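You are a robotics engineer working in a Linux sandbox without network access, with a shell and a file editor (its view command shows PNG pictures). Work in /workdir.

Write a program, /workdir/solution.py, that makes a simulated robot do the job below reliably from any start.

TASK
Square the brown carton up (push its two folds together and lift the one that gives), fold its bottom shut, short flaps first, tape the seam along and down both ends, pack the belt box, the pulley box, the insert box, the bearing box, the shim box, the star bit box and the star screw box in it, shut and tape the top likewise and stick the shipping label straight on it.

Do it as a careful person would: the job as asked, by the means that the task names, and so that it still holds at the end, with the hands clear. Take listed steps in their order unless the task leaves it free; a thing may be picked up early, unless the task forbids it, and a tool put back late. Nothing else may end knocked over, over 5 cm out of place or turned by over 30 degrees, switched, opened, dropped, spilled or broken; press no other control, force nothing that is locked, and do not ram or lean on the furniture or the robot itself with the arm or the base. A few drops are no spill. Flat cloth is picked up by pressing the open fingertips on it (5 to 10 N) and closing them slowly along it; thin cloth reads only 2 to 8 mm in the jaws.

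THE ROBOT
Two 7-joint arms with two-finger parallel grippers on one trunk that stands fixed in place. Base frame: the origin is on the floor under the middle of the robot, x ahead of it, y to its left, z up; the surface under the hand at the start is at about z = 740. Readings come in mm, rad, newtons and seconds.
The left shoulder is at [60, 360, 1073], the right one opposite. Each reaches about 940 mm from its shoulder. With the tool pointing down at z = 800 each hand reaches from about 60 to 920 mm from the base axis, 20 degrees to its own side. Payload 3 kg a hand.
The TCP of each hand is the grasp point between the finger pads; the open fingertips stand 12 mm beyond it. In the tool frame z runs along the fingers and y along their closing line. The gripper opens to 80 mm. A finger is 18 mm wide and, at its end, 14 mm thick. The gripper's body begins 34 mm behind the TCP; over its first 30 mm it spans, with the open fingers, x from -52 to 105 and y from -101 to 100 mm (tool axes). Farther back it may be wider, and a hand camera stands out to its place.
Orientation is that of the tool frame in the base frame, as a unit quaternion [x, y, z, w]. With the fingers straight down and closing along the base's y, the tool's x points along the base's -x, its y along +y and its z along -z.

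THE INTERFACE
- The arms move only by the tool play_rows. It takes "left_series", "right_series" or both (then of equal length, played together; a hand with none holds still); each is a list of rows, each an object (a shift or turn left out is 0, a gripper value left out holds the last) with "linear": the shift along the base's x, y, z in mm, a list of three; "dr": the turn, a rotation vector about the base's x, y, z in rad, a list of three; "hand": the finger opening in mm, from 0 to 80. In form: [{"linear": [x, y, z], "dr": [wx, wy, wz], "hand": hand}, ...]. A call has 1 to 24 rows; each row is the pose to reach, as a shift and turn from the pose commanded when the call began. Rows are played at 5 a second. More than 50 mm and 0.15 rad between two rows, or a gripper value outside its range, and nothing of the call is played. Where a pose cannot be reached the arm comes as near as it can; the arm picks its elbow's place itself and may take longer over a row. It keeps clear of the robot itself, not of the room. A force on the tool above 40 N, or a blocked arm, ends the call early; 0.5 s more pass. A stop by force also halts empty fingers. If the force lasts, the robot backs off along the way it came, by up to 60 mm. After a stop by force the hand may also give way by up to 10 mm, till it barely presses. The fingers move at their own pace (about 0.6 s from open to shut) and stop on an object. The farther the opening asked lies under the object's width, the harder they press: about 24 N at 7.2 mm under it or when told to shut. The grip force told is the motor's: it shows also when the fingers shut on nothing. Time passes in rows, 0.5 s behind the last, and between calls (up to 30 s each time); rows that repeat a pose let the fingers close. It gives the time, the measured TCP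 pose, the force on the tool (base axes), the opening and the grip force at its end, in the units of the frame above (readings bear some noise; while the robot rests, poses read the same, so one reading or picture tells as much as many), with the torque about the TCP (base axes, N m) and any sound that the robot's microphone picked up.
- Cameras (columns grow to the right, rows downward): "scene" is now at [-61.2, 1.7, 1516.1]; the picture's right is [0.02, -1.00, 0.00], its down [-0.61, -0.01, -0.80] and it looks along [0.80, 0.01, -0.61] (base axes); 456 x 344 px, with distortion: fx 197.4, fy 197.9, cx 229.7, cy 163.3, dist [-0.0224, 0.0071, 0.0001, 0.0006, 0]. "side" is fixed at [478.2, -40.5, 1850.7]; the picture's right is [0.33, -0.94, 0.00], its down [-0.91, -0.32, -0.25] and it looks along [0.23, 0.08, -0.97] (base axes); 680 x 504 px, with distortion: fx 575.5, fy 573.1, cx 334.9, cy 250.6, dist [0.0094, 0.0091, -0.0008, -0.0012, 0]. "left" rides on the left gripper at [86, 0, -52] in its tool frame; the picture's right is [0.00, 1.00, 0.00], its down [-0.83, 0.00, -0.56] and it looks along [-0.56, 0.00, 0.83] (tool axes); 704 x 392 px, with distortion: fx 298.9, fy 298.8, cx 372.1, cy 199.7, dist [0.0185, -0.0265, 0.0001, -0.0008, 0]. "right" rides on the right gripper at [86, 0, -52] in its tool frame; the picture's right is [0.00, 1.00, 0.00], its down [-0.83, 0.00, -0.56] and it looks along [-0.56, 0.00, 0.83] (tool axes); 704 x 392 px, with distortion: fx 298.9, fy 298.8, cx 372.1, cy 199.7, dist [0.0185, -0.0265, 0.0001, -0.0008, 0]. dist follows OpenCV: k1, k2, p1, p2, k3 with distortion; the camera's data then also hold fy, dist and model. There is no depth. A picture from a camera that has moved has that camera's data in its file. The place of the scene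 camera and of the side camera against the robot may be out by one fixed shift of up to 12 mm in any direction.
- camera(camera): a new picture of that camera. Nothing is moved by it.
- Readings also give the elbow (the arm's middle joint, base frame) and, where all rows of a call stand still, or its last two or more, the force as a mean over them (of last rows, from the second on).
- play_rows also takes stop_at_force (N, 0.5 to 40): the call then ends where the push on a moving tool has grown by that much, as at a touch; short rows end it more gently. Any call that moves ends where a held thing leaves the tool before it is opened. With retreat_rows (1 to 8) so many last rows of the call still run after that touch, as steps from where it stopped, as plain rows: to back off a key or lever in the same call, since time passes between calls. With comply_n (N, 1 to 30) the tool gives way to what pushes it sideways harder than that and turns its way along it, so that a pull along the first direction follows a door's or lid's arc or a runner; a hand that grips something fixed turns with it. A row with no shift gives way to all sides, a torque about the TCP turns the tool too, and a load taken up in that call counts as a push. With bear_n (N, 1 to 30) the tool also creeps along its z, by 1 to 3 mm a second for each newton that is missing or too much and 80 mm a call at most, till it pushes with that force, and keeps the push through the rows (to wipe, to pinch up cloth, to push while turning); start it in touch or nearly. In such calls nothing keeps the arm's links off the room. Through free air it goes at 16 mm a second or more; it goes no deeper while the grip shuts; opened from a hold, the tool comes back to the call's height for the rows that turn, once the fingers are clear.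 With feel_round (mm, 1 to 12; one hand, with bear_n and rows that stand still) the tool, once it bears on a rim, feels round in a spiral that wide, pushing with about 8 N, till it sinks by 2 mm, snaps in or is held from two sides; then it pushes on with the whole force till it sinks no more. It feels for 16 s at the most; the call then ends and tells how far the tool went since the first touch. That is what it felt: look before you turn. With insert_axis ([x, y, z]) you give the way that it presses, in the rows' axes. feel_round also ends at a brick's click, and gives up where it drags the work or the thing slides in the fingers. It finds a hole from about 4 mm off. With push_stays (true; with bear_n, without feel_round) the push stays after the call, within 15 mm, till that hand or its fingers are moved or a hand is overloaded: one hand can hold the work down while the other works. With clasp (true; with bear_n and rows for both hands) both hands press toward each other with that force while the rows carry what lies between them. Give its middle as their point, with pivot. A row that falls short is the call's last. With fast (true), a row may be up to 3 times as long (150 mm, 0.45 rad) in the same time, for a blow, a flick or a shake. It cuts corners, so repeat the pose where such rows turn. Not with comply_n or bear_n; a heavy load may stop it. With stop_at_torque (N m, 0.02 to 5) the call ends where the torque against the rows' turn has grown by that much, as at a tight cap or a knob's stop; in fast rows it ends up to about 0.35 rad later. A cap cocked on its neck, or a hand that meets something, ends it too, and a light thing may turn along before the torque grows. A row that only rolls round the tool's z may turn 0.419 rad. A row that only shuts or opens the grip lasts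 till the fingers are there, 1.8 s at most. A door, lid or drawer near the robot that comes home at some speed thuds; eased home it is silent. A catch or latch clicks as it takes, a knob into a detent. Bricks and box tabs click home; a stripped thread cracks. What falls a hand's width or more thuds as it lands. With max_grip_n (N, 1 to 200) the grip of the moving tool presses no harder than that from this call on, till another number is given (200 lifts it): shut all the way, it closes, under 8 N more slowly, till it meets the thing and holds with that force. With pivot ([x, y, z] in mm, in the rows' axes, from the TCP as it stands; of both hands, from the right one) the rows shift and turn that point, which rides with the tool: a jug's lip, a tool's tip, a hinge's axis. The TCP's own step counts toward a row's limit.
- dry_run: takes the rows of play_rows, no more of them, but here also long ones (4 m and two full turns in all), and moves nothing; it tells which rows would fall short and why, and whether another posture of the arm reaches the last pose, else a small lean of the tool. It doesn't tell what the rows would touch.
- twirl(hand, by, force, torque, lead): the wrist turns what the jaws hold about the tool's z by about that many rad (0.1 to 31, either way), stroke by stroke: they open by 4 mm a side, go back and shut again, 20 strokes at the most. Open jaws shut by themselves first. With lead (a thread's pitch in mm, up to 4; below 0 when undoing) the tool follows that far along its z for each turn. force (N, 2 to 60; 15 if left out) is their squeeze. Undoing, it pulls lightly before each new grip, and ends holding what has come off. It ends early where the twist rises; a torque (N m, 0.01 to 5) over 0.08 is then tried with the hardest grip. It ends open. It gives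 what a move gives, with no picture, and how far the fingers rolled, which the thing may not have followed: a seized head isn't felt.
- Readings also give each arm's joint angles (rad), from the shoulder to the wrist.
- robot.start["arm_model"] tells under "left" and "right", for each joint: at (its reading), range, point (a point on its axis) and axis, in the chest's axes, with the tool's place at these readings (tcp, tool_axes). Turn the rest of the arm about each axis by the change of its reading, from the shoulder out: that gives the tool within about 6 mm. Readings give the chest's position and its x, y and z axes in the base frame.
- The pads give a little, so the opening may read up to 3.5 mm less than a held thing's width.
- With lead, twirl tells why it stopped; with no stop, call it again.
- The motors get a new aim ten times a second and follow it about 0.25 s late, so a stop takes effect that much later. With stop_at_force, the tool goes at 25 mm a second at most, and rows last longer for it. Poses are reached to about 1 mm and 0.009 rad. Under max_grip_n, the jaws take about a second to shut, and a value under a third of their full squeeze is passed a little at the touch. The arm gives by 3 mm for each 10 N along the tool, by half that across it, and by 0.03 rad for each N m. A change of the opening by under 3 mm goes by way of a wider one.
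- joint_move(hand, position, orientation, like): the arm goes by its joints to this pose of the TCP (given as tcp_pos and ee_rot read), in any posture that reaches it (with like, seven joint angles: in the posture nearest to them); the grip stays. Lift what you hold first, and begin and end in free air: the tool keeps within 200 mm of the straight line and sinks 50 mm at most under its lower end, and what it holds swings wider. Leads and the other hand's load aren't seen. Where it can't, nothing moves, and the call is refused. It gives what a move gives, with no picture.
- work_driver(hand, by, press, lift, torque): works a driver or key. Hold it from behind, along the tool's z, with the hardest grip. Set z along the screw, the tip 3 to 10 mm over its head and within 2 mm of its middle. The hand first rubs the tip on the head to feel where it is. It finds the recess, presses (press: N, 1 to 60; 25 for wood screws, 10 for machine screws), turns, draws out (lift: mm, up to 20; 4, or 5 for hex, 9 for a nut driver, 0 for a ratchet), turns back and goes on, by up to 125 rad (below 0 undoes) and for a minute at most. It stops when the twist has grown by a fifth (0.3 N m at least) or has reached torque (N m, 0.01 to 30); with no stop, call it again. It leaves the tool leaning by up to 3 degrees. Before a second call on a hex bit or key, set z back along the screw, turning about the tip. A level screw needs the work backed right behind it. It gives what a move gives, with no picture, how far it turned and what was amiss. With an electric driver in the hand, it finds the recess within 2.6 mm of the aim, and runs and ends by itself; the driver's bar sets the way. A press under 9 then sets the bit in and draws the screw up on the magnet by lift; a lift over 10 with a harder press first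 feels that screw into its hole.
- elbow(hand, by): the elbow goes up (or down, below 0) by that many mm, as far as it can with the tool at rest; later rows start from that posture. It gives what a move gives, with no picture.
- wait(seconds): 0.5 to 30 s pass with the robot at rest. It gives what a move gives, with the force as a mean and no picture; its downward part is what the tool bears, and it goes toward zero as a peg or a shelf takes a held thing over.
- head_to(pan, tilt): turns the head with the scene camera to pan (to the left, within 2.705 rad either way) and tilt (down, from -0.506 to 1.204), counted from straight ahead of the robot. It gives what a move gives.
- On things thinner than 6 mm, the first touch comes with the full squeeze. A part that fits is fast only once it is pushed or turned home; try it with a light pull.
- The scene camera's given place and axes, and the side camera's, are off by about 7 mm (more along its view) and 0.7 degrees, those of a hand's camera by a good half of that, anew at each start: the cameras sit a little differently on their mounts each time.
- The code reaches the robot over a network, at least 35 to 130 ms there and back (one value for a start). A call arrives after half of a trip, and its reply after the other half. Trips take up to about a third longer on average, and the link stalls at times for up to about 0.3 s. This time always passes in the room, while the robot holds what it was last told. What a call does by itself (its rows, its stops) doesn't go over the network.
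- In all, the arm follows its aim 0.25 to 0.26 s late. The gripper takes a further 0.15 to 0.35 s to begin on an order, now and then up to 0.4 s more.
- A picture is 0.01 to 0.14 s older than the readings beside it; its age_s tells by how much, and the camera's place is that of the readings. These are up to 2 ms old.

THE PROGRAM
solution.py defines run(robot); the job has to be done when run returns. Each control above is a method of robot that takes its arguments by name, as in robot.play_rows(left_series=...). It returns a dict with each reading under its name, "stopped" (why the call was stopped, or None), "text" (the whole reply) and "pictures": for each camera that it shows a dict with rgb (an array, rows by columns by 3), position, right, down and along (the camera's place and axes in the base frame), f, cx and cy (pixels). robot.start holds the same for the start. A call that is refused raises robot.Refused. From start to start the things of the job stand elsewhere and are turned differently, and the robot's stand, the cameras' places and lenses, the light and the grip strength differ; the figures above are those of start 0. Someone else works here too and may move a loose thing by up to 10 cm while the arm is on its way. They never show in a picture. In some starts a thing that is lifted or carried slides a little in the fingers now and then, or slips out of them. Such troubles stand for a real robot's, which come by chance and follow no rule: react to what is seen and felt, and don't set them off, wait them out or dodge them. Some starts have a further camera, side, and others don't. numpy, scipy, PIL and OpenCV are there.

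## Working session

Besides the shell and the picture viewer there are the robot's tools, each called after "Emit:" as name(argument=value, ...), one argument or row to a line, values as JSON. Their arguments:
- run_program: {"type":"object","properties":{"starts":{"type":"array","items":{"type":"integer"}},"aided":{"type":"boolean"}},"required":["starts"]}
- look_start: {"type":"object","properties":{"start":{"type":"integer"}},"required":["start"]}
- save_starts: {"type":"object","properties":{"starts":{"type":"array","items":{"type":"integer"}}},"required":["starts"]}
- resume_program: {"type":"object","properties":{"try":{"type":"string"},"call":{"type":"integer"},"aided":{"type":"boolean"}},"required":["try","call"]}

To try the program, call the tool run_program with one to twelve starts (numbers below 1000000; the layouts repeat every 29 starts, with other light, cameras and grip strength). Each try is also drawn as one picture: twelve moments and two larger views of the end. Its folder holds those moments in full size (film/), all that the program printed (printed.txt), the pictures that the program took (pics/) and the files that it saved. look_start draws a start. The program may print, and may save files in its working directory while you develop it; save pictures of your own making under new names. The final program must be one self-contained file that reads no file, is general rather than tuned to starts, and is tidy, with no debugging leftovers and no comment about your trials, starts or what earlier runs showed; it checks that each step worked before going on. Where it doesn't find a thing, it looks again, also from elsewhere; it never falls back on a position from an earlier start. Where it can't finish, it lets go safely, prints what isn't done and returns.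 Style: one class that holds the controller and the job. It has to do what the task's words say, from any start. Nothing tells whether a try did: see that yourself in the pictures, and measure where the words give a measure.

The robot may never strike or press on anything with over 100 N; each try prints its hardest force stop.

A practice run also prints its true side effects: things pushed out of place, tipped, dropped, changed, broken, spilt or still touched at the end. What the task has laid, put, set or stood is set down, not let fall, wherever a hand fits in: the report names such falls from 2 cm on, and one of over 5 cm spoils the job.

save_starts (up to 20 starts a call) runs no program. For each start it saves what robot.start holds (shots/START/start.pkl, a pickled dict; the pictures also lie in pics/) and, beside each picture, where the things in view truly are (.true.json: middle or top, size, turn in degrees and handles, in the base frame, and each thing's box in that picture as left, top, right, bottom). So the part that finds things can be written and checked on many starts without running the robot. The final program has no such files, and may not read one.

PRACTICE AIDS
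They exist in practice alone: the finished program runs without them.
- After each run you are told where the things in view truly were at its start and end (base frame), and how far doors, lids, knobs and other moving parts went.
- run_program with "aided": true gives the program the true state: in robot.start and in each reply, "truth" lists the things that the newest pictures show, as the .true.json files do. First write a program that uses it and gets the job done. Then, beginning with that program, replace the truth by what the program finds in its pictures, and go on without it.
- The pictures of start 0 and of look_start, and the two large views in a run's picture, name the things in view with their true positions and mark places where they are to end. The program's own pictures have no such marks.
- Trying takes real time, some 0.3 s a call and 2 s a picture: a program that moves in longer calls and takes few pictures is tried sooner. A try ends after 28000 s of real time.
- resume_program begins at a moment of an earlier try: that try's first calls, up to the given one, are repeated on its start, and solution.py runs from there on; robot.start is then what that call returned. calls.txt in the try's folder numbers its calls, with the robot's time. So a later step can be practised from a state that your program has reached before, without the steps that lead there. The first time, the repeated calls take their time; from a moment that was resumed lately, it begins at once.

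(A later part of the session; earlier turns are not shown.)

```bash
cd /workdir; sed -n 750,1170p dev/main.py
```

```text
        self.go("right", keeper(6), step=8)
        fold("left", 2, 88)
        self.go("left", flap(2, 75))
        self.go("right", keeper(120))
        fold("right", 3, 75)
        self.both((flap(2, 95), flap(3, 95)), step=8)
        self.wait(10)
        self.both(*[(flap(2, angle), flap(3, angle)) for angle in (70, 45, 25)], step=20)
        self.both([shifted(self.aim[hand], (-20, 60 * side, 100)) for hand, side in zip(HANDS, (1, -1))])
        self.flaps[:] = 80, 80, 50, 50

    def shut_short_flaps(self):
        self.watch()
        if max(self.flaps[2:]) > -8:
            self.spread_long_flaps(45, 0.5)
            self.watch()
        self.fold_short_flaps()
        self.watch()
        self.require(min(self.flaps[:2]) > 20, "a short flap did not stay folded")

    def shut_long_flaps(self):
        self.fold_long_flaps()
        self.watch()
        self.require(min(self.flaps) > 20, "a flap did not stay folded")

    def open_top(self):
        """Bends the top flaps outward, so that the hand can reach in."""
        self.watch()
        if self.flaps[0] > -35:
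            self.spread_short_flaps()
            self.watch()
        if max(self.flaps[2:]) > -35:
            self.spread_long_flaps(90, 8)
            self.watch()
        self.require(max(self.flaps[[0, 2, 3]]) < -30, "the top flaps did not stay open")

    # ----- tape -----

    @staticmethod
    def on_handle(place, ahead=51):
        return np.r_[place[:2], 768] + ahead * rot(Z, place[2]) @ X, down(place[2], 10)

    def grip_handle(self, grip):
        """Grips the handle of the lying gun; tells whether the hand had room to get there."""
        self.go("right", (*shifted(grip, 50 * Z), 70), shifted(grip, 40 * Z))
        if not self.reach("right", grip):
            self.go("right", shifted(grip, 50 * Z))
            return False
        self.fingers(0, "right")
        self.require(19 < self.gap("right") < 25, "the gun's handle is not in the fingers")
        return True

    def take_gun(self):
        """Picks the gun up close to its head; with too little room there, it is first drawn back by its handle's end."""
        stands = [(np.array(place, float), down(yaw, 20), 70) for place, yaw in
                  (((640, -270, 1000), 0), ((600, -380, 1050), 20), ((620, -200, 1080), -20))]
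        self.go("right", (np.array([620.0, -280, TRAVEL]), down(40)))
        place = self.home_in("right", stands, "tape gun", self.find_gun, self.on_handle)
        if not self.grip_handle(self.on_handle(place)):
            self.require(self.grip_handle(self.on_handle(place, -15)), "the fingers did not pass round the gun's handle")
            place[0] -= 35
            self.go("right", self.on_handle(place, -15), step=6)
            self.fingers(70, "right")
            self.rise("right", height=820)
            self.require(self.grip_handle(self.on_handle(place)), "the hand has no room beside the gun's head")
        grip = self.on_handle(place)
        self.gun_seat = rot(Y, -10)
        way = self.gun_way(grip)
        self.held = ("right",), [way[2], way[1], shifted(way[0], 15 * Z), shifted(grip, 15 * Z)]
        self.go("right", *way, step=25)
        self.measure_gun()

    def gun_way(self, grip):
        """From the table to where the gun hangs head down. Its weight would twist it in the pads while it lies flat,
        so its head stays on the table till it is tipped up and on edge."""
        position, axes = grip
        rear, left, _ = (axes @ rot(Y, -10)).T
        tipped = [(position + rise, rot(left, pitch) @ rot(rear, -roll) @ axes)
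                  for rise, pitch, roll in (((-15, 0, 122), 28, 40), ((-25, 0, 260), 40, 62))]
        return tipped + [(np.array([700.0, -270, 1140]), self.gun_pose((0, 0), 90)[1])]

    def measure_gun(self):
        """Finds how the gun sits in the fingers: the handle's two edges in the picture meet where it points."""
        view = self.look("right")
        mask = cv2.morphologyEx((colour_map(view, "handle") > 0.5).astype(np.uint8), cv2.MORPH_OPEN, np.ones((15, 15)))
        _, labels, stats, _ = cv2.connectedComponentsWithStats(mask[20:250])
        self.require(len(stats) > 1 and stats[1:, cv2.CC_STAT_AREA].max() > 10000, "the gun's handle is not before the camera")
        handle = labels == 1 + np.argmax(stats[1:, cv2.CC_STAT_AREA])
        planes = []
        for columns in (np.argmax(handle, axis=1), handle.shape[1] - 1 - np.argmax(handle[:, ::-1], axis=1)):
            edge = np.c_[columns, np.arange(20, 250)].astype(np.float32)
            dx, dy, x, y = cv2.fitLine(edge, cv2.DIST_WELSCH, 0, 0.01, 0.01).ravel()
            planes.append(view["lens"].T @ np.cross((x, y, 1), (dx, dy, 0)))
        rear = self.pose("right")[1].T @ self.camera_pose(view)[1] @ np.cross(*planes)
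        rear *= np.sign(rear[0]) / np.linalg.norm(rear)
        self.require(rear[0] > cos(25), "the gun has turned in the fingers")
        self.gun_seat = frame(np.cross(rear, Y) / np.linalg.norm(np.cross(rear, Y)), rear)

    def gun_pose(self, spot, lean):
        """The pose that puts the roller's axle at spot (along the seam, over the shut face), the handle leaning by lean."""
        axis, side = self.t * cos(lean) - Z * sin(lean), self.t * sin(lean) + Z * cos(lean)
        position = self.at(spot[0], 0, self.face + spot[1]) - self.gun_length * axis + 37 * side
        return position, np.c_[-axis, side, np.cross(side, axis)] @ self.gun_seat.T

    def lead_roller(self, *stages):
        """Leads the roller through stages of (spot, lean) and gives the force on it."""
        poses = [self.gun_pose(*stage) for stage in stages]
        self.go("right", *poses, *poses[-1:] * 3, step=6, turn=4)
        return (self.force("right") - self.gun_load) @ np.c_[self.t, Z]

    def roll(self, spot, facing, force):
        """Rolls on to spot, where the carton faces that way, and corrects the path till the roller bears with this force.

        The gun points at the carton, so that the force does not prise the fingers open."""
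        normal = np.array([cos(facing), sin(facing)])
        self.roller = spot, facing
        for _ in range(10):
            felt = self.lead_roller((spot + self.roller_shift - 0.42 * force * normal, 170 - facing))
            excess = felt @ normal - force
            if -0.25 * force < excess < 0.6 * force:
                return
            self.roller_shift += normal * np.clip(0.4 * excess, -3, 4)
            self.require(np.abs(self.roller_shift).max() < 15, "the roller lost the carton")

    def fingertips(self, along, across, push, tilt):
        """Poses over a spot of the shut face, by height, in which the hand leans away from push."""
        finger = push * sin(tilt) - Z * cos(tilt)
        return lambda height: (self.at(along, across, self.face + height) - FINGERTIP * finger, frame(finger, -push))

    def start_tape(self):
        """Presses the tape's end on the far wall and rolls it up over the edge."""
        self.go("right", self.gun_pose((165, 45), 86), self.gun_pose((142, -37), 77))
        self.measure_gun()
        self.wait(2)
        self.gun_load, self.roller = self.force("right"), ((126, -37), 0)
        self.taping = self.parted = False
        along, seated = 134.0, self.gap("right")
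        while not self.taping and along > 100 and self.gap("right") < seated + 3:
            along -= 1.5
            self.require(self.lead_roller(((along, -37), 77))[0] < 12, "the gun met something at the far end")
        self.lead_roller(*[((along - inward, height), lean) for inward, height, lean in
                           ((1, -28, 69), (2, -18, 62), (3, -3, 60), (5, 7, 62), (10, 14, 70), (17, 15, 80))])
        self.require(self.taping, "the tape did not stick to the far end")
        return along - 17

    def tape_seam(self):
        """Draws tape up the far end, along the seam and down the near end while the left hand keeps the flaps flat."""
        seam = self.fingertips(-20, 0, self.t, 30)
        self.go("left", (*seam(105), 70), seam(55))
        self.go("left", seam(12), (*seam(9), 30), seam(0), step=6)
        self.press("left", 15)
        self.gun_length, self.roller_shift = 179.0, np.zeros(2)
        edge = self.start_tape()
        for along in (edge, edge - 20, 55):
            self.roll((along, 13), 90, 10)
        self.measure_gun()
        self.roll((55, 13), 90, 10)

        side = self.fingertips(0, 64, -self.s, 35)
        self.go("left", seam(30), shifted(seam(55), 100 * self.s - 40 * self.t), (*shifted(side(50), 56 * self.s), 80), side(20))
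        self.go("left", side(-1), step=5)
        self.press("left", 15)
        for along, force in ((10, 11), (-40, 11), (-80, 11), (-97, 8)):
            self.roll((along, 13), 90, force)
        self.gun_length, self.roller_shift = self.gun_length + self.roller_shift[1], np.array([-5.0, 0.0])
        self.lead_roller(((-122, 10), 80), ((-131, 6), 35), ((-135, -11), -10))
        for height in (-11, -11, -26, -42):
            self.roll((-125.5, height), 180, 8)
        self.require(not self.parted, "the tape parted on the way")
        self.cut_tape()

    def cut_tape(self):
        """Tips the blade into the tape where the roller stands, and takes both hands off the carton."""
        if not self.roller:
            return
        (spot, facing), self.roller = self.roller, None
        spot, normal = spot + self.roller_shift, np.array([cos(facing), sin(facing)])
        if facing == 180:
            self.lead_roller(*[(spot - 2 * normal, lean) for lean in range(-2, 39, 8)])
            for lean, depth in ((44, 3), (50, 4), (55, 4), (58, 6), (61, 9), (63, 11)):
                if self.taping:
                    self.lead_roller((spot - depth * normal, lean))
        self.go("right", shifted(self.aim["right"], 70 * np.c_[self.t, Z] @ normal), step=6)
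        self.go("left", shifted(self.aim["left"], (0, 40, 60)), shifted(self.aim["left"], (0, 80, 160)))
        self.go("right", self.gun_pose((spot[0] + 60 * normal[0], 110), 80))
        self.taping = False

    def seal(self):
        if self.attempt:
            self.watch()
        self.take_gun()
        self.tape_seam()
        self.put_back()
        self.flaps[:] = 90
        self.watch()
        self.require(min(self.flaps[2:]) > 75, "the tape does not hold the flaps")

    # ----- turning over -----

    def clasp(self, centre, axes, tilt, gap):
        """Poses in which the open fingertips of both hands lie on the long walls."""
        _, s, up = axes.T
        poses = []
        for out in (s, -s):
            finger, flank = -out * cos(tilt) - up * sin(tilt), up * cos(tilt) - out * sin(tilt)
            tip = centre + out * (HALF_SHORT + BOARD + gap) + FINGER_HALF_WIDTH * np.sign(tilt) * (up - flank)
            poses.append((tip - FINGERTIP * finger, frame(finger, -flank), 80))
        return poses

    def squeeze(self):
        line = self.pose("left")[0] - self.pose("right")[0]
        return (self.force("left") - self.force("right")) @ line / np.linalg.norm(line) / 2

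    def turn_over(self):
        self.watch()
        centre, axes = self.at(0, 0, self.face - 75), rot(Z, self.yaw)
        wide = self.clasp(centre, axes, 35, 30)
        self.both([shifted(pose, 130 * Z) for pose in wide], wide)
        for gap in range(2, -13, -2):
            self.both(*[self.clasp(centre, axes, 35, gap)] * 3, step=8)
            if self.squeeze() > 8:
                break
        self.require(self.squeeze() > 8, "the carton is not between the hands")
        self.held = HANDS, []

        def carry(*stages, step=25):
            poses = [self.clasp(np.array(place, float), rot(Z, yaw) @ rot(Y, pitch), tilt, gap) for place, yaw, pitch, tilt in stages]
            self.both(*poses, poses[-1], poses[-1], step=step)
            self.require(self.squeeze() > 3, "the carton slipped from between the hands")

        carry((centre + 30 * Z, self.yaw, 0, 35), ((650, -10, 930), -12, 0, 18), ((610, 0, 950), 0, 0, 0))
        carry(*[((610, 0, 950), 0, pitch, 0) for pitch in (45, 90, 135, 180)])
        carry(((650, -10, 900), -10, 180, -12), ((660, -10, 830), -17, 180, -20))
        carry(((660, -10, TABLE + 75), -17, 180, -20), step=4)
        self.set_carton(660, -10, -17)
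        self.both([shifted(self.aim[hand], 25 * side * self.s) for hand, side in zip(HANDS, (1, -1))], step=8)
        self.held = None
        self.both([shifted(self.aim[hand], (-40, 60 * side, 200)) for hand, side in zip(HANDS, (1, -1))],
                  *[self.clasp(np.array([610.0, 0, 1050]), rot(Y, pitch), 0, 90) for pitch in (135, 45, 0)])
        self.hinge, self.face, self.flaps = HINGE_UPRIGHT, FACE_UPRIGHT, np.zeros(4)
        self.watch()

    # ----- packing -----

    @staticmethod
    def box_grips(place, size, offset, tilt, depth):
        """The grips on a box that the left arm reaches, easiest first: pose, tilt and the width between the fingers."""
        choices = []
        for quarter in range(4):
            yaw, width = wrap(place[2] + 90 * quarter, -90), size[1 - quarter % 2]
            ways = []
            for more, lean in ((0, 0), (0, 8), (0, -8), (8, 0)):
                axes = down(yaw) @ rot(X, lean) @ rot(Y, tilt + more)
                dip = np.abs(axes[2]) @ (FINGER_HALF_WIDTH, width / 2 + 15, FINGERTIP)
                position = np.r_[place[:2], TABLE + max(size[2] - depth, dip + 5)] - offset * down(yaw)[:, 0]
                reach = np.linalg.norm(position - WRIST * axes[:, 2] - LEFT_SHOULDER)
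                cost = width + abs(lean) + more + abs(yaw + 90) / 20 + 10 * max(reach - WRIST_REACH, 0)
                ways.append((cost, (position, axes), tilt + more, width))
            if -215 < yaw < 30 and width <= 72:
                choices.append(min(ways, key=lambda way: way[0]))
        choices.sort(key=lambda choice: choice[0])
        return [choice[1:] for choice in choices if choice[0] < choices[0][0] + 100]

    def pack(self, name, colour, size, across, tilt, depth):
        side = int(np.sign(across))
        if self.attempt:
            self.watch()
        self.go("right", (np.array([560.0, -400, TRAVEL]), down(40)))
        stands = [(np.array(place, float), down(yaw, lean), 80) for place, yaw, lean in
                  (((740, 340, 1030), -90, 25), ((640, 400, 1000), 0, 10), ((700, 200, 1080), -90, 20))]

        def choose(place):
            grips = self.box_grips(place, size, abs(across) - 30, tilt, depth)
            return grips[self.attempt % len(grips)]

        place = self.home_in("left", stands, name, lambda view: self.find_box(view, colour, size), lambda place: choose(place)[0])
        grip, tilt, width = choose(place)
        self.go("left", (*shifted(grip, 50 * Z), min(width + 16, 80)), shifted(grip, 32 * Z), step=10)
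        self.require(self.reach("left", grip), "the fingers did not pass round the " + name)
        self.fingers(0, "left")
        self.require(abs(self.gap("left") - width + 1) < 4, "the %s is not in the fingers" % name)
        self.held = ("left",), [shifted(grip, (-20, 0, 230)), shifted(grip, 20 * Z)]

        def inside(height):
            return self.at(0, 30 * side, height), down(self.yaw - 90 * side, tilt)

        midway = np.array([630.0, 150, 990]), down(-90 if side > 0 else -30, tilt)
        level = self.stacks[side] + grip[0][2] - TABLE
        self.go("left", shifted(grip, (-20, 0, 200)), midway, inside(980), inside(900))
        self.require(not self.go("left", inside(level + 15), touch=3), "the %s met something on its way in" % name)
        self.require(self.go("left", inside(level - 35), step=3, touch=2), "the %s found nothing to stand on" % name)
        self.require(abs(self.gap("left") - width + 1) < 4, "the %s slipped out of the fingers" % name)
        self.stacks[side] += size[2] + min(self.aim["left"][0][2] - level, 0)
        self.fingers(min(width + 16, 80), "left")
        self.held = None
        self.go("left", inside(980), midway)

    # ----- label -----

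    def take_label(self):
        """Pinches the end of the label that overhangs its feeder and draws it off."""
        stands = [(np.array(place, float), down(yaw, 20), 54) for place, yaw in
                  (((760, -350, 1030), 90), ((680, -400, 1030), 0), ((640, -300, 1100), 0))]
        x, y, yaw = self.seek("right", stands, "shipping label", lambda view: self.find_label(view, LABEL_HEIGHT))
        ahead, left, _ = rot(Z, wrap(yaw, 0, 180)).T
        finger = ahead * cos(38) - Z * sin(38)
        grip = np.array([x, y, LABEL_HEIGHT + 1]) - 19 * ahead - 33 * finger, frame(finger, -left)
        self.go("right", (grip[0] - 120 * ahead + 165 * Z, down(wrap(yaw, 0, 180) + 90), 54),
                shifted(grip, 65 * Z - 80 * ahead))
        self.require(self.reach("right", shifted(grip, -40 * ahead)) and self.reach("right", grip), "the fingers did not get to the label")
        self.fingers(0, "right")
        self.go("right", shifted(grip, 85 * Z - 50 * ahead), step=8)
        self.go("right", (np.array([660.0, -250, 1000]), grip[1]))

    def press_label(self, along, across):
        """Sets the shut fingertips of the left hand down on the label."""
        tips = self.fingertips(along, across, -self.t * cos(30) - self.s * sin(30), 15)
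        self.go("left", (*tips(40), 0), tips(15))
        self.require(self.go("left", tips(-12), step=3, touch=3), "no carton under the label")
        self.press("left", 12)

    def lay_label(self):
        """Lays the label along the right flap. The left hand pins its far end while the right one peels off its glue."""
        finger = self.t * cos(30) - Z * sin(30)

        def laying(height):
            return self.at(15 - np.sqrt(76 ** 2 - height ** 2), -38, self.face + height) - 33 * finger, frame(finger, -self.s)

        self.go("right", shifted(laying(54), 50 * Z), laying(54), step=25)
        self.go("right", *[laying(height) for height in (45, 35, 25, 15)], step=4)
        self.go("left", (self.at(70, 60, self.face + 150), down(self.yaw - 150, -15), 0))
        self.press_label(2, -38)
        self.fingers(16, "right")
        self.go("right", shifted(self.aim["right"], -45 * self.t + 10 * Z), step=3)
        self.go("right", shifted(self.aim["right"], -20 * self.t - 100 * self.s + 80 * Z), (np.array([600.0, -300, 1000]), down(60)))
        self.go("left", shifted(self.aim["left"], 40 * Z))

    def label_on_carton(self):
        """Place and turn of the label in the carton's axes, or None."""
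        for view in self.watch():
            place = self.find_label(view, self.face)
            if place is not None:
                along, across, _ = (np.r_[place[:2], 0] - self.centre) @ rot(Z, self.yaw)
                if abs(along) < HALF_LONG and abs(across) < HALF_SHORT:
                    return along, across, wrap(place[2] - self.yaw, 0, 180)
        return None

    def stick_label(self):
        place = self.label_on_carton() if self.attempt else None
        if place is None:
            self.take_label()
            self.lay_label()
            place = -36, -38, 0
        for along in (38, 0, -38):
            self.press_label(place[0] + along, place[1])
            self.go("left", shifted(self.aim["left"], 30 * Z))
        self.rise("left", height=1000)
        place = self.label_on_carton()
        self.require(place and abs(place[2]) < 8, "the label does not lie straight on the carton")

    # ----- the job -----

    def open_idle_fingers(self):
        """Opens the fingers that have lost what they held, and those that pinch something they are not to carry."""
        if self.held and all(self.gap(hand) < 1 for hand in self.held[0]):
            self.held = None
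        for hand in HANDS:
            if self.reading[hand + "_gripper_force"] > 3 and not (self.held and hand in self.held[0]):
                self.fingers(min(self.gap(hand) + 16, 80), hand)

    def withdraw(self):
        low = [hand for hand in HANDS if self.aim[hand][0][2] < 1030]
        if low:
            self.move(**{hand: [shifted(backed(self.aim[hand], 20), 20 * Z)] for hand in low}, step=10)
            self.rise(*low, height=1060)

    def park(self):
        for hand, side in zip(HANDS, (1, -1)):
            self.swing(hand, (np.array([560.0, 330 * side, TRAVEL]), down(-40 * side)), (0, -0.2, 0, 2.3, 0, 1, 0))

    def let_go(self):
        """Sets down whatever is held and takes the hands clear; what goes amiss on the way is tried once more."""
        for action in (self.open_idle_fingers, self.cut_tape, self.put_back, self.withdraw, self.park):
            for _ in range(2):
                try:
                    action()
                    break
                except self.troubles:
                    continue

    def steps(self):
        shut = [("short flaps", self.shut_short_flaps), ("long flaps", self.shut_long_flaps), ("tape", self.seal)]
        return ([("opening the flat carton", self.open_carton), ("squaring the carton up", self.stand_carton)]
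                + [("the bottom's " + name, step) for name, step in shut]
                + [("turning the carton over", self.turn_over), ("opening the top", self.open_top)]
                + [("packing the " + box[0], lambda box=box: self.pack(*box)) for box in BOXES]
                + [("the top's " + name, step) for name, step in shut]
                + [("the label", self.stick_label)])

    def persist(self, step):
        """Tries a step up to four times, letting go in between; gives what went wrong if it never worked."""
        for self.attempt in range(4):
            try:
                return step()
            except self.troubles as error:
                problem = error
            self.let_go()
        return problem

    def work(self):
        steps = self.steps()
        for index, (_, step) in enumerate(steps):
            problem = self.persist(step)
            if problem:
                print("Stopped: %s. Not done: %s." % (problem, ", ".join(name for name, _ in steps[index:])))
                return
        print("The carton is packed, taped and labelled.")


def run(robot):
    Packer(robot).work()
```

```bash
cd /workdir; cat dev/tail.py dev/mk.py dev/kin.py dev/lg.py dev/x4.py dev/x5.py dev/off.py; ls runs | tail -15
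```

```text
# ---------------- development tail ----------------
import pickle, time, traceback
np.set_printoptions(precision=1, suppress=True, linewidth=200)
class Proxy:
    def __init__(s, r): s.r = r; s.start = r.start; s.Refused = r.Refused; s.n = 0; s.truth = {}; s.last = None; s.log = open('log.txt', 'w')
    def __getattr__(s, k):
        def f(**a):
            o = getattr(s.r, k)(**a); s.n += 1
            if k == 'camera':
                s.last = o['pictures'][a['camera']]; s.truth.update({t['name']: t for t in o.get('truth', [])}); s.now = {t['name']: t for t in o.get('truth', [])}
            else:
                ex = [l for l in o['text'].split('\n') if not l.startswith(('t:', 'left_', 'right_', 'chest', 'head', 'left joints', 'right joints', 'stops so far', 'hardest press'))]
                import inspect
                fr = [x for x in inspect.stack(0) if x.function not in ('f', 'play', 'move', 'go', 'both', 'fingers', 'wait', 'rise', 'carry', 'swing', 'lead_roller')][0]
                s.log.write('%d %s:%d t%.0f ' % (s.n + BASE, fr.function, fr.lineno, o['t']) + ' | '.join('%s F%s g%.1f' % (np.array(o[h + '_tcp_pos']), np.array(o.get(h + '_mean force', o[h + '_contact_force'])), o[h + '_finger_gap']) for h in HANDS) + ' Tz%.2f %s\n' % ((np.array(o['right_torque']) @ Rotation.from_quat(o['right_ee_rot']).as_matrix())[2], ex or '')); s.log.flush()
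                ex = [l for l in ex if not l.startswith(('heard: rip', 'heard: snap')) and not ('stop_at_force' in a and l.startswith('stopped'))]
                if ex: print('  #%d %s:%d' % (s.n + BASE, fr.function, fr.lineno), str(ex)[:260])
            return o
        return f
class Dev(Packer):
    k = 0
    def look(s, hand):
        v = super().look(hand); s.k += 1; v['k'] = s.k
        pickle.dump(dict(picture=s.robot.last, hand=hand, pose=s.pose(hand), gap=s.gap(hand), truth=s.robot.now, white=dict(s.white), mounts=s.mounts, stage=s.stage,
                         state=dict(lying=s.lying, centre=s.centre, yaw=s.yaw, flaps=s.flaps.copy(), hinge=s.hinge, face=s.face)), open('v%03d.pkl' % s.k, 'wb'))
        return v
    def true(s):
        if not s.robot.truth: return {}
        s.robot.truth = {}
        try: s.robot.camera(camera='side')
        except s.robot.Refused: s.robot.camera(camera='scene')
        return s.robot.truth
    def say(s, *a):
        if VERBOSE: print(*a)
        print(*a, file=s.robot.log)
    def match_lying(s, views, calibrate=False):
        m = super().match_lying(views, calibrate); T = s.true(); k = T.get('brown carton inside'); e = ''
        if k:
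            w = T.get('brown carton left wall') or T.get('brown carton right wall'); c = T.get('brown carton')
            p = c['centre'][:2] if c else np.array(k['top'][:2]) + 45 * np.array([-sin(k['yaw']), cos(k['yaw'])])
            tr = np.r_[p, k['yaw'], w['now']]; e = 'err %s' % (s.lying - tr)
            if USE_TRUTH: s.lying = tr; m = 1 + m
        s.say('  lying v%d' % views[-1]['k'], s.lying, e, 'm%.2f' % m, s.mounts.ravel() if calibrate else ''); return m
    def match_standing(s, views):
        m = super().match_standing(views); T = s.true(); k = T.get('brown carton inside'); e = ''
        if k:
            end = 'bottom' if s.hinge == HINGE_INVERTED else 'top'
            fl = [T.get('brown carton %s %s flap' % (n, end), {}).get('now', np.nan) for n in (('left', 'right', 'back', 'front') if end == 'bottom' else ('right', 'left', 'back', 'front'))]
            tr = np.r_[k['top'][:2], wrap(k['yaw'], -10, 180)]; e = 'err %s true %s' % (np.r_[s.centre[:2], s.yaw] - tr, np.array(fl))
            if USE_TRUTH: s.set_carton(*tr); s.flaps = np.where(np.isnan(fl), s.flaps, fl); m = 1 + m
        s.say('  stand v%d' % views[-1]['k'], np.r_[s.centre[:2], s.yaw], s.flaps, e, 'm%.2f' % m); return m
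    def cmp(s, name, r, views, conv, period):
        k = s.robot.truth.get(name); e = ''
        if k:
            tr = conv(k); e = 'err %s' % (None if r is None else np.r_[r[:2] - tr[:2], wrap(r[2] - tr[2], 0, period)])
            if USE_TRUTH: r = tr
        s.say('  %s v%d' % (name, views['k']), r, e, 'm%.2f' % s.score); return r
    def find_gun(s, views):
        return s.cmp('red tape gun', super().find_gun(views), views, lambda k: np.r_[np.array(k['centre'][:2]) + (rot(Z, k['yaw'] - 2) @ (-87, -20.3, 0))[:2], k['yaw']], 360)
    def find_label(s, views, h):
        return s.cmp('shipping label', super().find_label(views, h), views, lambda k: np.r_[k['centre'][:2], k['yaw'] + 90], 180)
    def find_box(s, views, colour, size, *a):
        return s.cmp([b[0] for b in BOXES if b[1] == colour][0], super().find_box(views, colour, size, *a), views, lambda k: np.r_[k['centre'][:2], k['yaw']], 90 if size[0] == size[1] else 180)
    def measure_gun(s):
        super().measure_gun(); r=s.gun_seat[:,0]; k=s.true().get('red tape gun')
        s.say('  seat droop %.1f twist %.1f'%(10-np.degrees(np.arcsin(r[2])),np.degrees(np.arcsin(r[1]))), (np.array(k['centre'])-s.pose('right')[0])@s.pose('right')[1]@s.gun_seat if k else '')
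    def steps(s):
        def wrapped(i, name, step):
            def f():
                s.stage = i
                if s.attempt: print('again', end=' '); print('== again', file=s.robot.log)
                st = {k: v for k, v in vars(s).items() if k not in ('robot', 'reading', 'troubles')}
                if not s.attempt: pickle.dump(st, open('state%02d.pkl' % i, 'wb'))
                print('%d@%d' % (i, s.robot.n + BASE), end='\n' if VERBOSE else ' '); print('== %d %s' % (i, name), file=s.robot.log)
                try: step()
                except Exception as e:
                    print('FAIL', name, repr(e), [(x.name, x.lineno) for x in traceback.extract_tb(e.__traceback__)][1:-1], '#%d' % (s.robot.n + BASE)); raise
            return name, f
        return [wrapped(i, *x) for i, x in enumerate(super().steps()) if FIRST <= i <= LAST]
def run(robot):
    p = Dev(Proxy(robot))
    if STATE: vars(p).update(pickle.loads(STATE))
    p.attempt = 0
    p.work()
    pickle.dump({k: v for k, v in vars(p).items() if k not in ('robot', 'reading', 'troubles')}, open('state%02d.pkl' % (LAST + 1), 'wb')); print('%d@%d' % (LAST + 1, p.robot.n + BASE))
"""mk.py [truth] [quiet] [first=RUN:STEP] [last=N] [final] [extra=file]"""
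import sys,glob,pickle,re
a=dict((x.split('=')+[1])[:2] for x in sys.argv[1:])
open('/workdir/solution.py','w').write('def run(robot): pass\n')
src=open('/workdir/dev/main.py').read()
if 'final' not in a:
    st=b''; first=0; base=0
    if 'first' in a:
        *r,first=map(int,a['first'].split(':')); d=glob.glob('/workdir/runs/%03d_start%s'%(r[0],r[1] if r[1:] else '*'))[0]
        st=open(d+'/state%02d.pkl'%first,'rb').read()
        base=int(re.search(r'(?<!\d)%d@(\d+)'%first,open(d+'/printed.txt').read()).group(1)); print('resume',d.split('/')[-1],base)
    src+='\nUSE_TRUTH=%s; VERBOSE=%s; FIRST=%d; LAST=%d; BASE=%d; STATE=%r\n'%('truth' in a,'quiet' not in a,first,int(a.get('last',99)),base,st)+open('/workdir/dev/tail.py').read()
    if 'extra' in a: src+=open(a['extra']).read()
open('/workdir/solution.py','w').write(src); compile(src,'s','exec')
import numpy as np, pickle
from scipy.spatial.transform import Rotation as Rot
from scipy.optimize import least_squares
_S=pickle.load(open('/workdir/shots/0/start.pkl','rb'))
M=_S['arm_model']; CH=np.array([0,0,1073.])
def rod(a,t):
    K=np.array([[0,-a[2],a[1]],[a[2],0,-a[0]],[-a[1],a[0],0]]); return np.eye(3)+np.sin(t)*K+(1-np.cos(t))*K@K
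def fk(h,q,full=False):
    m=M[h]; R=np.eye(3); t=np.zeros(3); P=[];A=[]
    for i in range(7):
        a=np.array(m['axis'][i]); a=a/np.linalg.norm(a); p=np.array(m['point'][i])
        P.append(R@p+t+CH); A.append(R@a)
        Ri=rod(a,q[i]-m['at'][i]); t=R@(p-Ri@p)+t; R=R@Ri
    p=R@np.array(m['tcp'])+t+CH; Rt=R@np.array(m['tool_axes']).T
    return (p,Rt,np.array(P),np.array(A)) if full else (p,Rt)
def ik(h,p,R,q0,it=60,qn=None):
    lim=np.array(M[h]['range']); q=np.array(q0,float); mid=lim.mean(1); half=(lim[:,1]-lim[:,0])/2
    for k in range(it):
        pp,RR,P,A=fk(h,q,True)
        e=np.r_[(p-pp)/300,Rot.from_matrix(R@RR.T).as_rotvec()]
        J=np.r_[np.cross(A,pp-P).T/300,A.T]
        Ji=J.T@np.linalg.inv(J@J.T+1e-3*np.eye(6))
        dq=Ji@e
        if k<it-15:
            g=-((q-mid)/half)**5*0.3 if qn is None else (np.array(qn)-q)*0.2
            dq+=(np.eye(7)-Ji@J)@g
        n=np.abs(dq).max()
        if n>0.3: dq*=0.3/n
        q=np.clip(q+dq,lim[:,0],lim[:,1])
    pp,RR=fk(h,q)
    err=np.linalg.norm(p-pp)+200*np.linalg.norm(Rot.from_matrix(R@RR.T).as_rotvec())
    return q,err,np.minimum(q-lim[:,0],lim[:,1]-q).min()
def sols(h,p,R,n=12,seed=0):
    lim=np.array(M[h]['range']); rs=np.random.RandomState(seed); out=[]
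    for i in range(n):
        q0=np.array(M['left']['at']) if i==0 else lim[:,0]+(lim[:,1]-lim[:,0])*rs.uniform(0.15,0.85,7)
        q,e,m=ik(h,np.array(p,float),R,q0,80)
        if e<1: out.append((m,q,fk(h,q,True)[2][3]))
    return sorted(out,key=lambda a:-a[0])
def manifold(h,p,R,n=40,seed=0):
    lim=np.array(M[h]['range']); rs=np.random.RandomState(seed); out=[]
    for i in range(n):
        q0=lim[:,0]+(lim[:,1]-lim[:,0])*rs.uniform(0.1,0.9,7); q0[0]=rs.uniform(-1.2,1.5); q0[1]=rs.uniform(0,1.5); q0[2]=rs.uniform(-1.5,1.5)
        q,e,m=ik(h,np.array(p,float),R,q0,30,qn=None if False else q0)
        if e<1 and m>0.1 and q[1]>-0.3 and abs(q[2])<2.0 and all(np.abs(q-o[1]).max()>0.25 for o in out): out.append((m,q,fk(h,q,True)[2][3]))
    return sorted(out,key=lambda a:a[2][1])
def track(h,poses,q,k=5,null=True):
    out=[]
    for A,B_ in zip(poses,poses[1:]):
        rv=Rot.from_matrix(B_[1]@A[1].T).as_rotvec()
        for f in np.linspace(1/k,1,k): q,er,m=ik(h,A[0]+(B_[0]-A[0])*f,Rot.from_rotvec(rv*f).as_matrix()@A[1],q,18 if null else 8)
        out.append((er,m,q))
    return out
LIM=np.array(M['left']['range'])
def _geo():
    p,R,P,A=fk('right',np.zeros(7),True); return p,R,P,A
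def aik(h,p,R,q7):
    """all solutions with this q7"""
    p0,R0,P,A=fk(h,np.zeros(7),True); S=P[0]; W0=P[4]
    # wrist centre in the tool frame for q7
    R7=rod(A[6],q7); pt=R7@(p0-P[6])+P[6]; Rt=R7@R0
    G=R@Rt.T; W=p+G@(W0-pt); a6=G@A[5]
    d=np.linalg.norm(W-S)
    e1=S-P[3]; e2=W0-P[3]; a4=A[3]; e1=e1-a4*(e1@a4); e2=e2-a4*(e2@a4)
    cs=(e1@e1+e2@e2-d*d)/(2*np.linalg.norm(e1)*np.linalg.norm(e2))
    if abs(cs)>1: return []
    base=np.arctan2(np.cross(e2,e1)@a4,e2@e1); out=[]
    for sg in (1,-1):
        q4=(base+sg*np.arccos(cs)+np.pi)%(2*np.pi)-np.pi
        if not LIM[3,0]<=q4<=LIM[3,1]: continue
        R4=rod(a4,q4); v=R4.T@(S-P[3])+P[3]-W0   # shoulder seen from the forearm
        u=G.T@(S-W)                              # shoulder seen from link 6
        # rod(A5,q5)@rod(A6,q6)@u = v
        a5,a6_=A[4],A[5]; n=np.cross(a5,a6_)
        al,be=v@a5,u@a6_; g2=d*d-al*al-be*be
        if g2<0: continue
        for s2 in (1,-1):
            w=al*a5+be*a6_+s2*np.sqrt(g2)*n
            ang=lambda ax,x,y:np.arctan2(np.cross(x,y)@ax,x@y-(x@ax)*(y@ax))
            q6=ang(a6_,u,w); q5=ang(a5,w,v)
            if q6<LIM[5,0]: q6+=2*np.pi
            R3=G@(R4@rod(a5,q5)@rod(a6_,q6)).T
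            z=R3@Z_
            for s3 in (1,-1):
                q2=s3*np.arccos(np.clip(z[2],-1,1)); q1=np.arctan2(s3*z[1],s3*z[0])
                Rr=(rod(A[0],q1)@rod(A[1],q2)).T@R3; q3=np.arctan2(Rr[1,0],Rr[0,0])
                q=np.array([q1,q2,q3,q4,q5,q6,q7]); m=np.minimum(q-LIM[:,0],LIM[:,1]-q).min()
                out.append((m,q,S+R3@(P[3]-S)))
    return out
Z_=np.array([0,0,1.])
def scan(h,p,R,step=0.15,mm=0.0):
    o=[]
    for q7 in np.arange(LIM[6,0]+0.02,LIM[6,1],step): o+=[s for s in aik(h,np.array(p,float),R,q7) if s[0]>mm and abs(s[1][2])<2.2 and s[1][1]>-0.6]
    return o
import sys,glob,re
r=sys.argv[1].split(':'); d=glob.glob('/workdir/runs/%03d_start%s'%(int(r[0]),r[1] if r[1:] else '*'))[0]; pat=sys.argv[2]; hand=sys.argv[3] if len(sys.argv)>3 else 'b'
for l in open(d+'/log.txt'):
    if re.search(pat,l):
        l=re.sub(r'\[ +','[',re.sub(r' +',' ',l.rstrip()))
        if '|' in l:
            a,b=l.split('|',1); i=a.index('[')
            l={'r':a[:i]+b,'l':a+(b[b.index("['"):] if "['" in b else ''),'b':l}[hand]
        print(l[:190])

from PIL import Image
class Lab(Dev):
    ims=[]; on=False
    def shot(s,tag):
        s.wait(0.6); f=s.force('right'); g=s.force('left'); im=s.robot.camera(camera='right')['pictures']['right']['rgb']
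        s.ims.append(im[40:,130:610])
        k=s.robot.truth.get('shipping label'); R=rot(Z,s.yaw)
        print(tag,k and (np.round((np.array(k['centre'])-s.at(0,0,s.face))@R).tolist(),k.get('tilt'),k['yaw']),'F',(f@R)[[0,2]],'L',g@R)
    def go(s,hand,*g,**o):
        if hand=='right' and o.get('step')==3:
            a=s.aim['right']; s.shot('open')
            for i in range(1,7): super().go(hand,(a[0]+(g[0][0]-a[0])*i/6,a[1]),**o); s.shot('off')
            return
        r=super().go(hand,*g,**o)
        if hand=='right' and o.get('step')==4: s.shot('laid')
        return r
    def press_label(s,*a):
        super().press_label(*a); s.shot('pin')
    def watch(s):
        s.both([(s.at(0, 155 * side, s.face + 225), down(s.yaw - 90 * side), 80) for side in (1, -1)])
        return [s.look(hand) for hand in HANDS]
def run(robot):
    s = Lab(Proxy(robot)); s.stage=17
    T={t['name']:t for t in robot.start['truth']}
    k=T['brown carton']; s.set_carton(652,k['centre'][1]-150+38,-10); s.face=752
    s.rise(*HANDS,height=1040)
    s.both([(np.array([640.,170,1040]),down(-100)),(np.array([640.,-250,1040]),down(80))])
    try: s.stick_label(); print(s.label_on_carton())
    except Exception as e: print(repr(e))
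    ims=s.ims+[s.ims[0]*0]*(-len(s.ims)%4)
    Image.fromarray(np.vstack([np.hstack(ims[i:i+4]) for i in range(0,len(ims),4)]).astype('uint8')).save('m.png')

def run(robot):
    s = Dev(Proxy(robot)); s.stage=4
    s.calibrate(); s.set_carton(653,-21,-24); s.rise(*HANDS); s.go('left',(np.array([600.,300,1100]),down(-90)))
    for i in range(2):
        s.take_gun(); s.put_back(); print(s.true().get('red tape gun'))
    s.let_go(); print(s.reading['left_joint angles'],s.reading['right_joint angles'],s.pose('left')[0],s.pose('right')[0])
    s.take_label(); s.go('right',(np.array([660.,-250,1000]),s.aim['right'][1]))
import sys,pickle,glob,types
sys.path.insert(0,'/workdir/dev')
from main import *
import main
np.set_printoptions(precision=1,suppress=True,linewidth=200)
def load(run,*ks,p=None):
    d=glob.glob('/workdir/runs/%03d_*'%run)[0] if isinstance(run,int) else run; vs=[]
    for k in ks:
        D=pickle.load(open(d+'/v%03d.pkl'%k,'rb'))
        if p is None:
            p=Packer.__new__(Packer); p.mounts=D['mounts']; p.white=dict(D['white']) if 'white' in D else {h:128*np.exp(t) for h,t in D['tint'].items()}; vars(p).update(D['state']); p.set_carton(*p.centre[:2],p.yaw)
        v=p.develop(D['picture'],D['hand'],D['pose'],D['gap']); v['D']=D; vs.append(v)
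    return p,vs
def draw(p,v,bodies,colour=None,scale=2,crop=True,pad=40):
    P=v['D']['picture']; im=cv2.undistort(P['rgb'],v['lens'],np.array(P['dist']))[:,:,::-1].copy()
    if colour: im=np.hstack([im,np.repeat((colour_map(v,colour)*200*(0.4+0.6*v['free']))[...,None],3,2).astype(np.uint8)])
    im=cv2.resize(im,None,fx=scale,fy=scale,interpolation=cv2.INTER_CUBIC); W=704*scale; parts=[im[:,:W].copy()]+([im[:,W:].copy()] if colour else [])
    if bodies is not None:
        o=(p.project(v,bodies)+0.5)*scale-0.5
        for q in parts:
            for c in o: cv2.polylines(q,[cv2.convexHull(np.round(np.clip(c,-5000,5000)*16).astype(np.int32))],True,(255,255,0),1,cv2.LINE_AA,shift=4)
        if crop:
            a=np.maximum(o.reshape(-1,2).min(0)-pad*scale,0).astype(int); b=(o.reshape(-1,2).max(0)+pad*scale).astype(int); parts=[q[a[1]:b[1],a[0]:b[0]] for q in parts]
    return np.hstack(parts)
def show(ims,cols=1,f='/workdir/tmp/m.png'):
    w=max(i.shape[1] for i in ims); rows=[]
    for r in range(0,len(ims),cols):
        h=max(i.shape[0] for i in ims[r:r+cols]); R=np.zeros((h,w*cols,3),np.uint8)
        for j,i in enumerate(ims[r:r+cols]): R[:i.shape[0],j*w:j*w+i.shape[1]]=i
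        rows.append(R)
    cv2.imwrite(f,np.vstack(rows))
085_start5
086_start1
087_start3
088_start29
088_start30
088_start31
088_start32
088_start33
088_start34
088_start35
088_start36
088_start58
088_start60
088_start61
088_start62
```

```bash
cd /workdir; for s in 29 36; do echo == $s; grep -n -B6 -A6 "left the tool" runs/088_start$s/log.txt | sed 's/ \+/ /g' | cut -c1-210; done; for s in 33 31; do echo == $s; grep -n -B4 -A3 "left the tool" runs/088_start$s/log.txt | sed 's/ \+/ /g'| cut -c1-260; done; ls runs/088_start29 | head -8; ls runs/088_start29/film
```

```text
== 29
299-325 seek:438 t600 [608.8 412.9 822.1] F[-0.8 -0.1 0. ] g79.7 | [ 559.8 -399.9 1100.9] F[-0.6 0.2 0.9] g79.7 Tz0.01 
300-326 look:313 t601 [608.7 413.1 821.4] F[-0. 0.2 0.1] g79.7 | [ 560.1 -399.8 1100.7] F[ 0.2 0.1 -0.3] g79.7 Tz0.00 
301- bearing box v47 [607.2 424.4 87.2] err [-0.8 0.4 0.2] m0.79
302-328 pack:1027 t603 [607.3 413.2 793.9] F[0.2 0.2 0.4] g59.4 | [ 560. -399.9 1100.7] F[-0.5 -0.1 -0.8] g79.7 Tz0.00 
303-329 reach:261 t605 [607.4 413.5 760.4] F[ 0.8 -0.1 0.2] g59.4 | [ 560.1 -399.9 1100.7] F[ 0.8 -0.7 0.2] g79.7 Tz0.00 
304-330 pack:1029 t607 [607.2 413.9 760.1] F[ 0.1 -0.1 0.2] g43.5 | [ 560.1 -399.8 1100.7] F[-0. 0.2 -0.1] g79.7 Tz0.04 
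305:331 pack:1038 t611 [672.9 15.2 976.1] F[ 0.1 -1.8 -0.8] g0.0 | [ 560.7 -400.6 1101. ] F[ 1.1 0.9 -1. ] g79.7 Tz-0.01 ['heard: thud', 'stopped in row 19 (left hand): the held thing left the tool; the command
306-332 open_idle_fingers:1118 t613 [673.8 18.5 975.9] F[ 0. 0.2 -0.1] g16.1 | [ 560.2 -400. 1100.7] F[-0.3 -0. 0.1] g79.7 Tz0.02 
307-333 withdraw:1123 t614 [ 671.4 11.7 1012.8] F[-0.2 0.3 0.5] g16.1 | [ 560.3 -400. 1100.6] F[-1. 0.1 0.3] g79.7 Tz-0.01 
308-334 withdraw:1124 t615 [ 670.6 10.4 1059.4] F[-0.2 0. 0.2] g16.1 | [ 560.2 -399.9 1100.7] F[-0.3 -1. 0. ] g79.7 Tz0.00 
309-335 park:1128 t617 [ 560.3 330. 1100.4] F[-0.2 0.1 -0.4] g16.1 | [ 560.5 -399.4 1101. ] F[-0.4 0. 0.2] g79.7 Tz0.00 
310-336 park:1128 t620 [ 560.4 330.1 1100.6] F[ 0.9 -0.2 -0.6] g16.1 | [ 559.9 -330.3 1099.9] F[-0.2 0.3 -0.2] g79.7 Tz-0.01 
311-== again
== 36
299-326 seek:438 t596 [626.8 312.2 818.2] F[ 0.5 0.2 -0.7] g80.0 | [ 559.6 -400.7 1101.7] F[ 0.1 0.1 -0.2] g80.0 Tz0.01 
300-327 look:313 t597 [626.6 312.5 818.5] F[-0.1 0. 0.1] g80.0 | [ 559.4 -400.7 1101.8] F[0. 0.2 0.2] g80.0 Tz-0.01 
301- insert box v47 [625.8 315.6 92.9] err [ 0.8 0.6 -0.1] m0.98
302-329 pack:1027 t599 [625.2 309.4 792.4] F[-0.6 -0.1 -0.4] g58.1 | [ 559.3 -400.6 1101.8] F[ 0.3 -0.6 0.2] g80.0 Tz-0.02 
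303-330 reach:261 t601 [625.5 310.6 760.3] F[ 0.8 0.4 -0.2] g58.1 | [ 559.4 -400.6 1101.8] F[-0.8 -0.5 0.5] g80.0 Tz-0.00 
304-331 pack:1029 t602 [625.4 310.7 760.2] F[-0.2 0.1 -0.1] g41.7 | [ 559.4 -400.6 1101.8] F[-0. 0.1 -0.1] g80.0 Tz-0.00 
305:332 pack:1038 t604 [607.7 309.8 946.7] F[ 0.5 -1.8 1.1] g0.2 | [ 558.6 -401. 1101.9] F[-1.4 -0.6 0.4] g80.0 Tz-0.02 ['stopped in row 7 (left hand): the held thing left the tool; the commanded pose is now th
306-333 open_idle_fingers:1118 t606 [608. 311. 944.9] F[-0.1 -0.1 0.1] g15.8 | [ 559.2 -400.5 1101.9] F[ 0. 0.1 -0.1] g80.0 Tz-0.01 
307-334 withdraw:1123 t607 [607.9 303.1 983.8] F[ 1.4 0.2 -0.2] g15.8 | [ 559.3 -400.4 1101.8] F[ 0.5 -0.1 0.4] g80.0 Tz0.02 
308-335 withdraw:1124 t608 [ 607.7 302.5 1059.9] F[-0.2 0.5 -0.7] g15.8 | [ 559.5 -400.4 1101.7] F[ 0.4 0. -1.2] g80.0 Tz-0.00 
309-336 park:1128 t610 [ 560.1 330.3 1100.2] F[-0.1 -0.3 -0.5] g15.8 | [ 559.3 -400.4 1101.8] F[0. 0.8 0. ] g80.0 Tz-0.00 
310-337 park:1128 t613 [ 560.2 330.2 1100. ] F[0.1 0.4 0.3] g15.8 | [ 560.2 -329.7 1100.1] F[-0.1 -0.9 0.3] g80.0 Tz-0.03 
311-== again
== 33
404- red tape gun v61 [ 656.5 -260.3 2.1] err [-0.5 -0. 0.1] m0.94
405-431 grip_handle:794 t805 [ 702.1 129.6 1068.5] F[ 0.2 -0.6 0.2] g79.8 | [ 707.1 -257.3 808.2] F[-0.8 -0.5 0.3] g70.2 Tz0.01 
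406-432 reach:261 t807 [ 702.2 129.6 1068.5] F[-0.2 -0.4 0. ] g79.8 | [ 707. -257.6 767.9] F[-0.7 0.3 0.9] g70.2 Tz0.02 
407-433 grip_handle:798 t809 [ 702.2 129.6 1068.5] F[-0. -0. 0.] g79.8 | [ 707.1 -257.8 768. ] F[ 0.2 -0.2 -0.1] g22.0 Tz0.04 
408:434 take_gun:819 t811 [ 701.7 129.2 1068.8] F[-0.9 -0.5 -0.2] g79.8 | [ 690.9 -259.9 897.3] F[-0.1 -1.2 1.6] g0.0 Tz0.02 ['stopped in row 9 (right hand): the held thing left the tool; the commanded pose is now the measured one']
409-435 open_idle_fingers:1118 t813 [ 702. 130.2 1068.4] F[-0.1 0.1 0.1] g79.8 | [ 691.1 -258.3 897. ] F[-0.1 -0.1 0.1] g16.1 Tz0.01 
410-436 withdraw:1123 t814 [ 702. 130.2 1068.3] F[-0.1 -0.2 -0.2] g79.8 | [ 701.2 -270.4 928.5] F[ 0.4 0.2 -1.1] g16.1 Tz-0.04 
411-437 withdraw:1124 t816 [ 701.9 130.2 1068.4] F[-0.1 0.4 0.1] g79.8 | [ 701. -271.1 1061.2] F[-0.8 0.5 0.2] g16.1 Tz0.01 
== 31
196-216 cut_tape:932 t418 [685.1 47.8 938.6] F[ 2.3 -0.2 15.3] g79.7 | [ 402.6 93.5 1040.1] F[ 0.5 0. -4.4] g21.9 Tz0.20 
197-217 cut_tape:933 t420 [ 683.9 128.7 1089.4] F[ 0. 0.2 -0.7] g80.2 | [ 403.1 93.4 1040. ] F[-0.2 0.8 -4.2] g21.9 Tz0.24 
198-218 cut_tape:934 t422 [ 683.8 128.8 1089.4] F[-0.4 0.5 1.7] g80.2 | [ 489.4 57.5 1211. ] F[ 0.6 1. -3.5] g21.7 Tz0.08 
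199-219 put_back:296 t423 [ 683.9 128.8 1089.4] F[ 0.1 -0.1 -0.1] g80.2 | [ 489.9 56.8 1211. ] F[ 0.3 -0.2 -4. ] g21.7 Tz0.14 
200:220 put_back:297 t427 [ 684.3 129.2 1088.9] F[-0.9 0.6 -0.9] g80.2 | [ 692.8 -265.4 1090.8] F[-0.5 0.4 -0.2] g0.3 Tz-0.01 ['heard: thud', 'stopped in row 16 (right hand): the held thing left the tool; the commanded pose is now the measured one']
201-221 open_idle_fingers:1118 t428 [ 683.8 128.5 1089.5] F[-0.1 -0.2 0. ] g80.2 | [ 692.7 -265.6 1091.7] F[ 0.1 -0.2 -0.1] g15.9 Tz-0.03 
202-222 park:1128 t432 [ 559.9 329.5 1100.3] F[ 0.8 -0.1 -0.1] g80.2 | [ 692.8 -265.6 1091.6] F[-0.3 0.3 0.1] g15.9 Tz-0.00 
203-223 park:1128 t436 [ 559.9 329.4 1100.3] F[-0.1 -0.2 0.4] g80.2 | [ 560.2 -329.3 1100.6] F[0. 0.5 0.2] g15.9 Tz-0.01 
calls.txt
film
film.png
log.txt
pics
printed.txt
solution.py
state00.pkl
00_0s.png
01_24s.png
02_54s.png
03_83s.png
04_129s.png
05_163s.png
06_220s.png
07_282s.png
08_349s.png
09_432s.png
10_574s.png
11_686s.png
```

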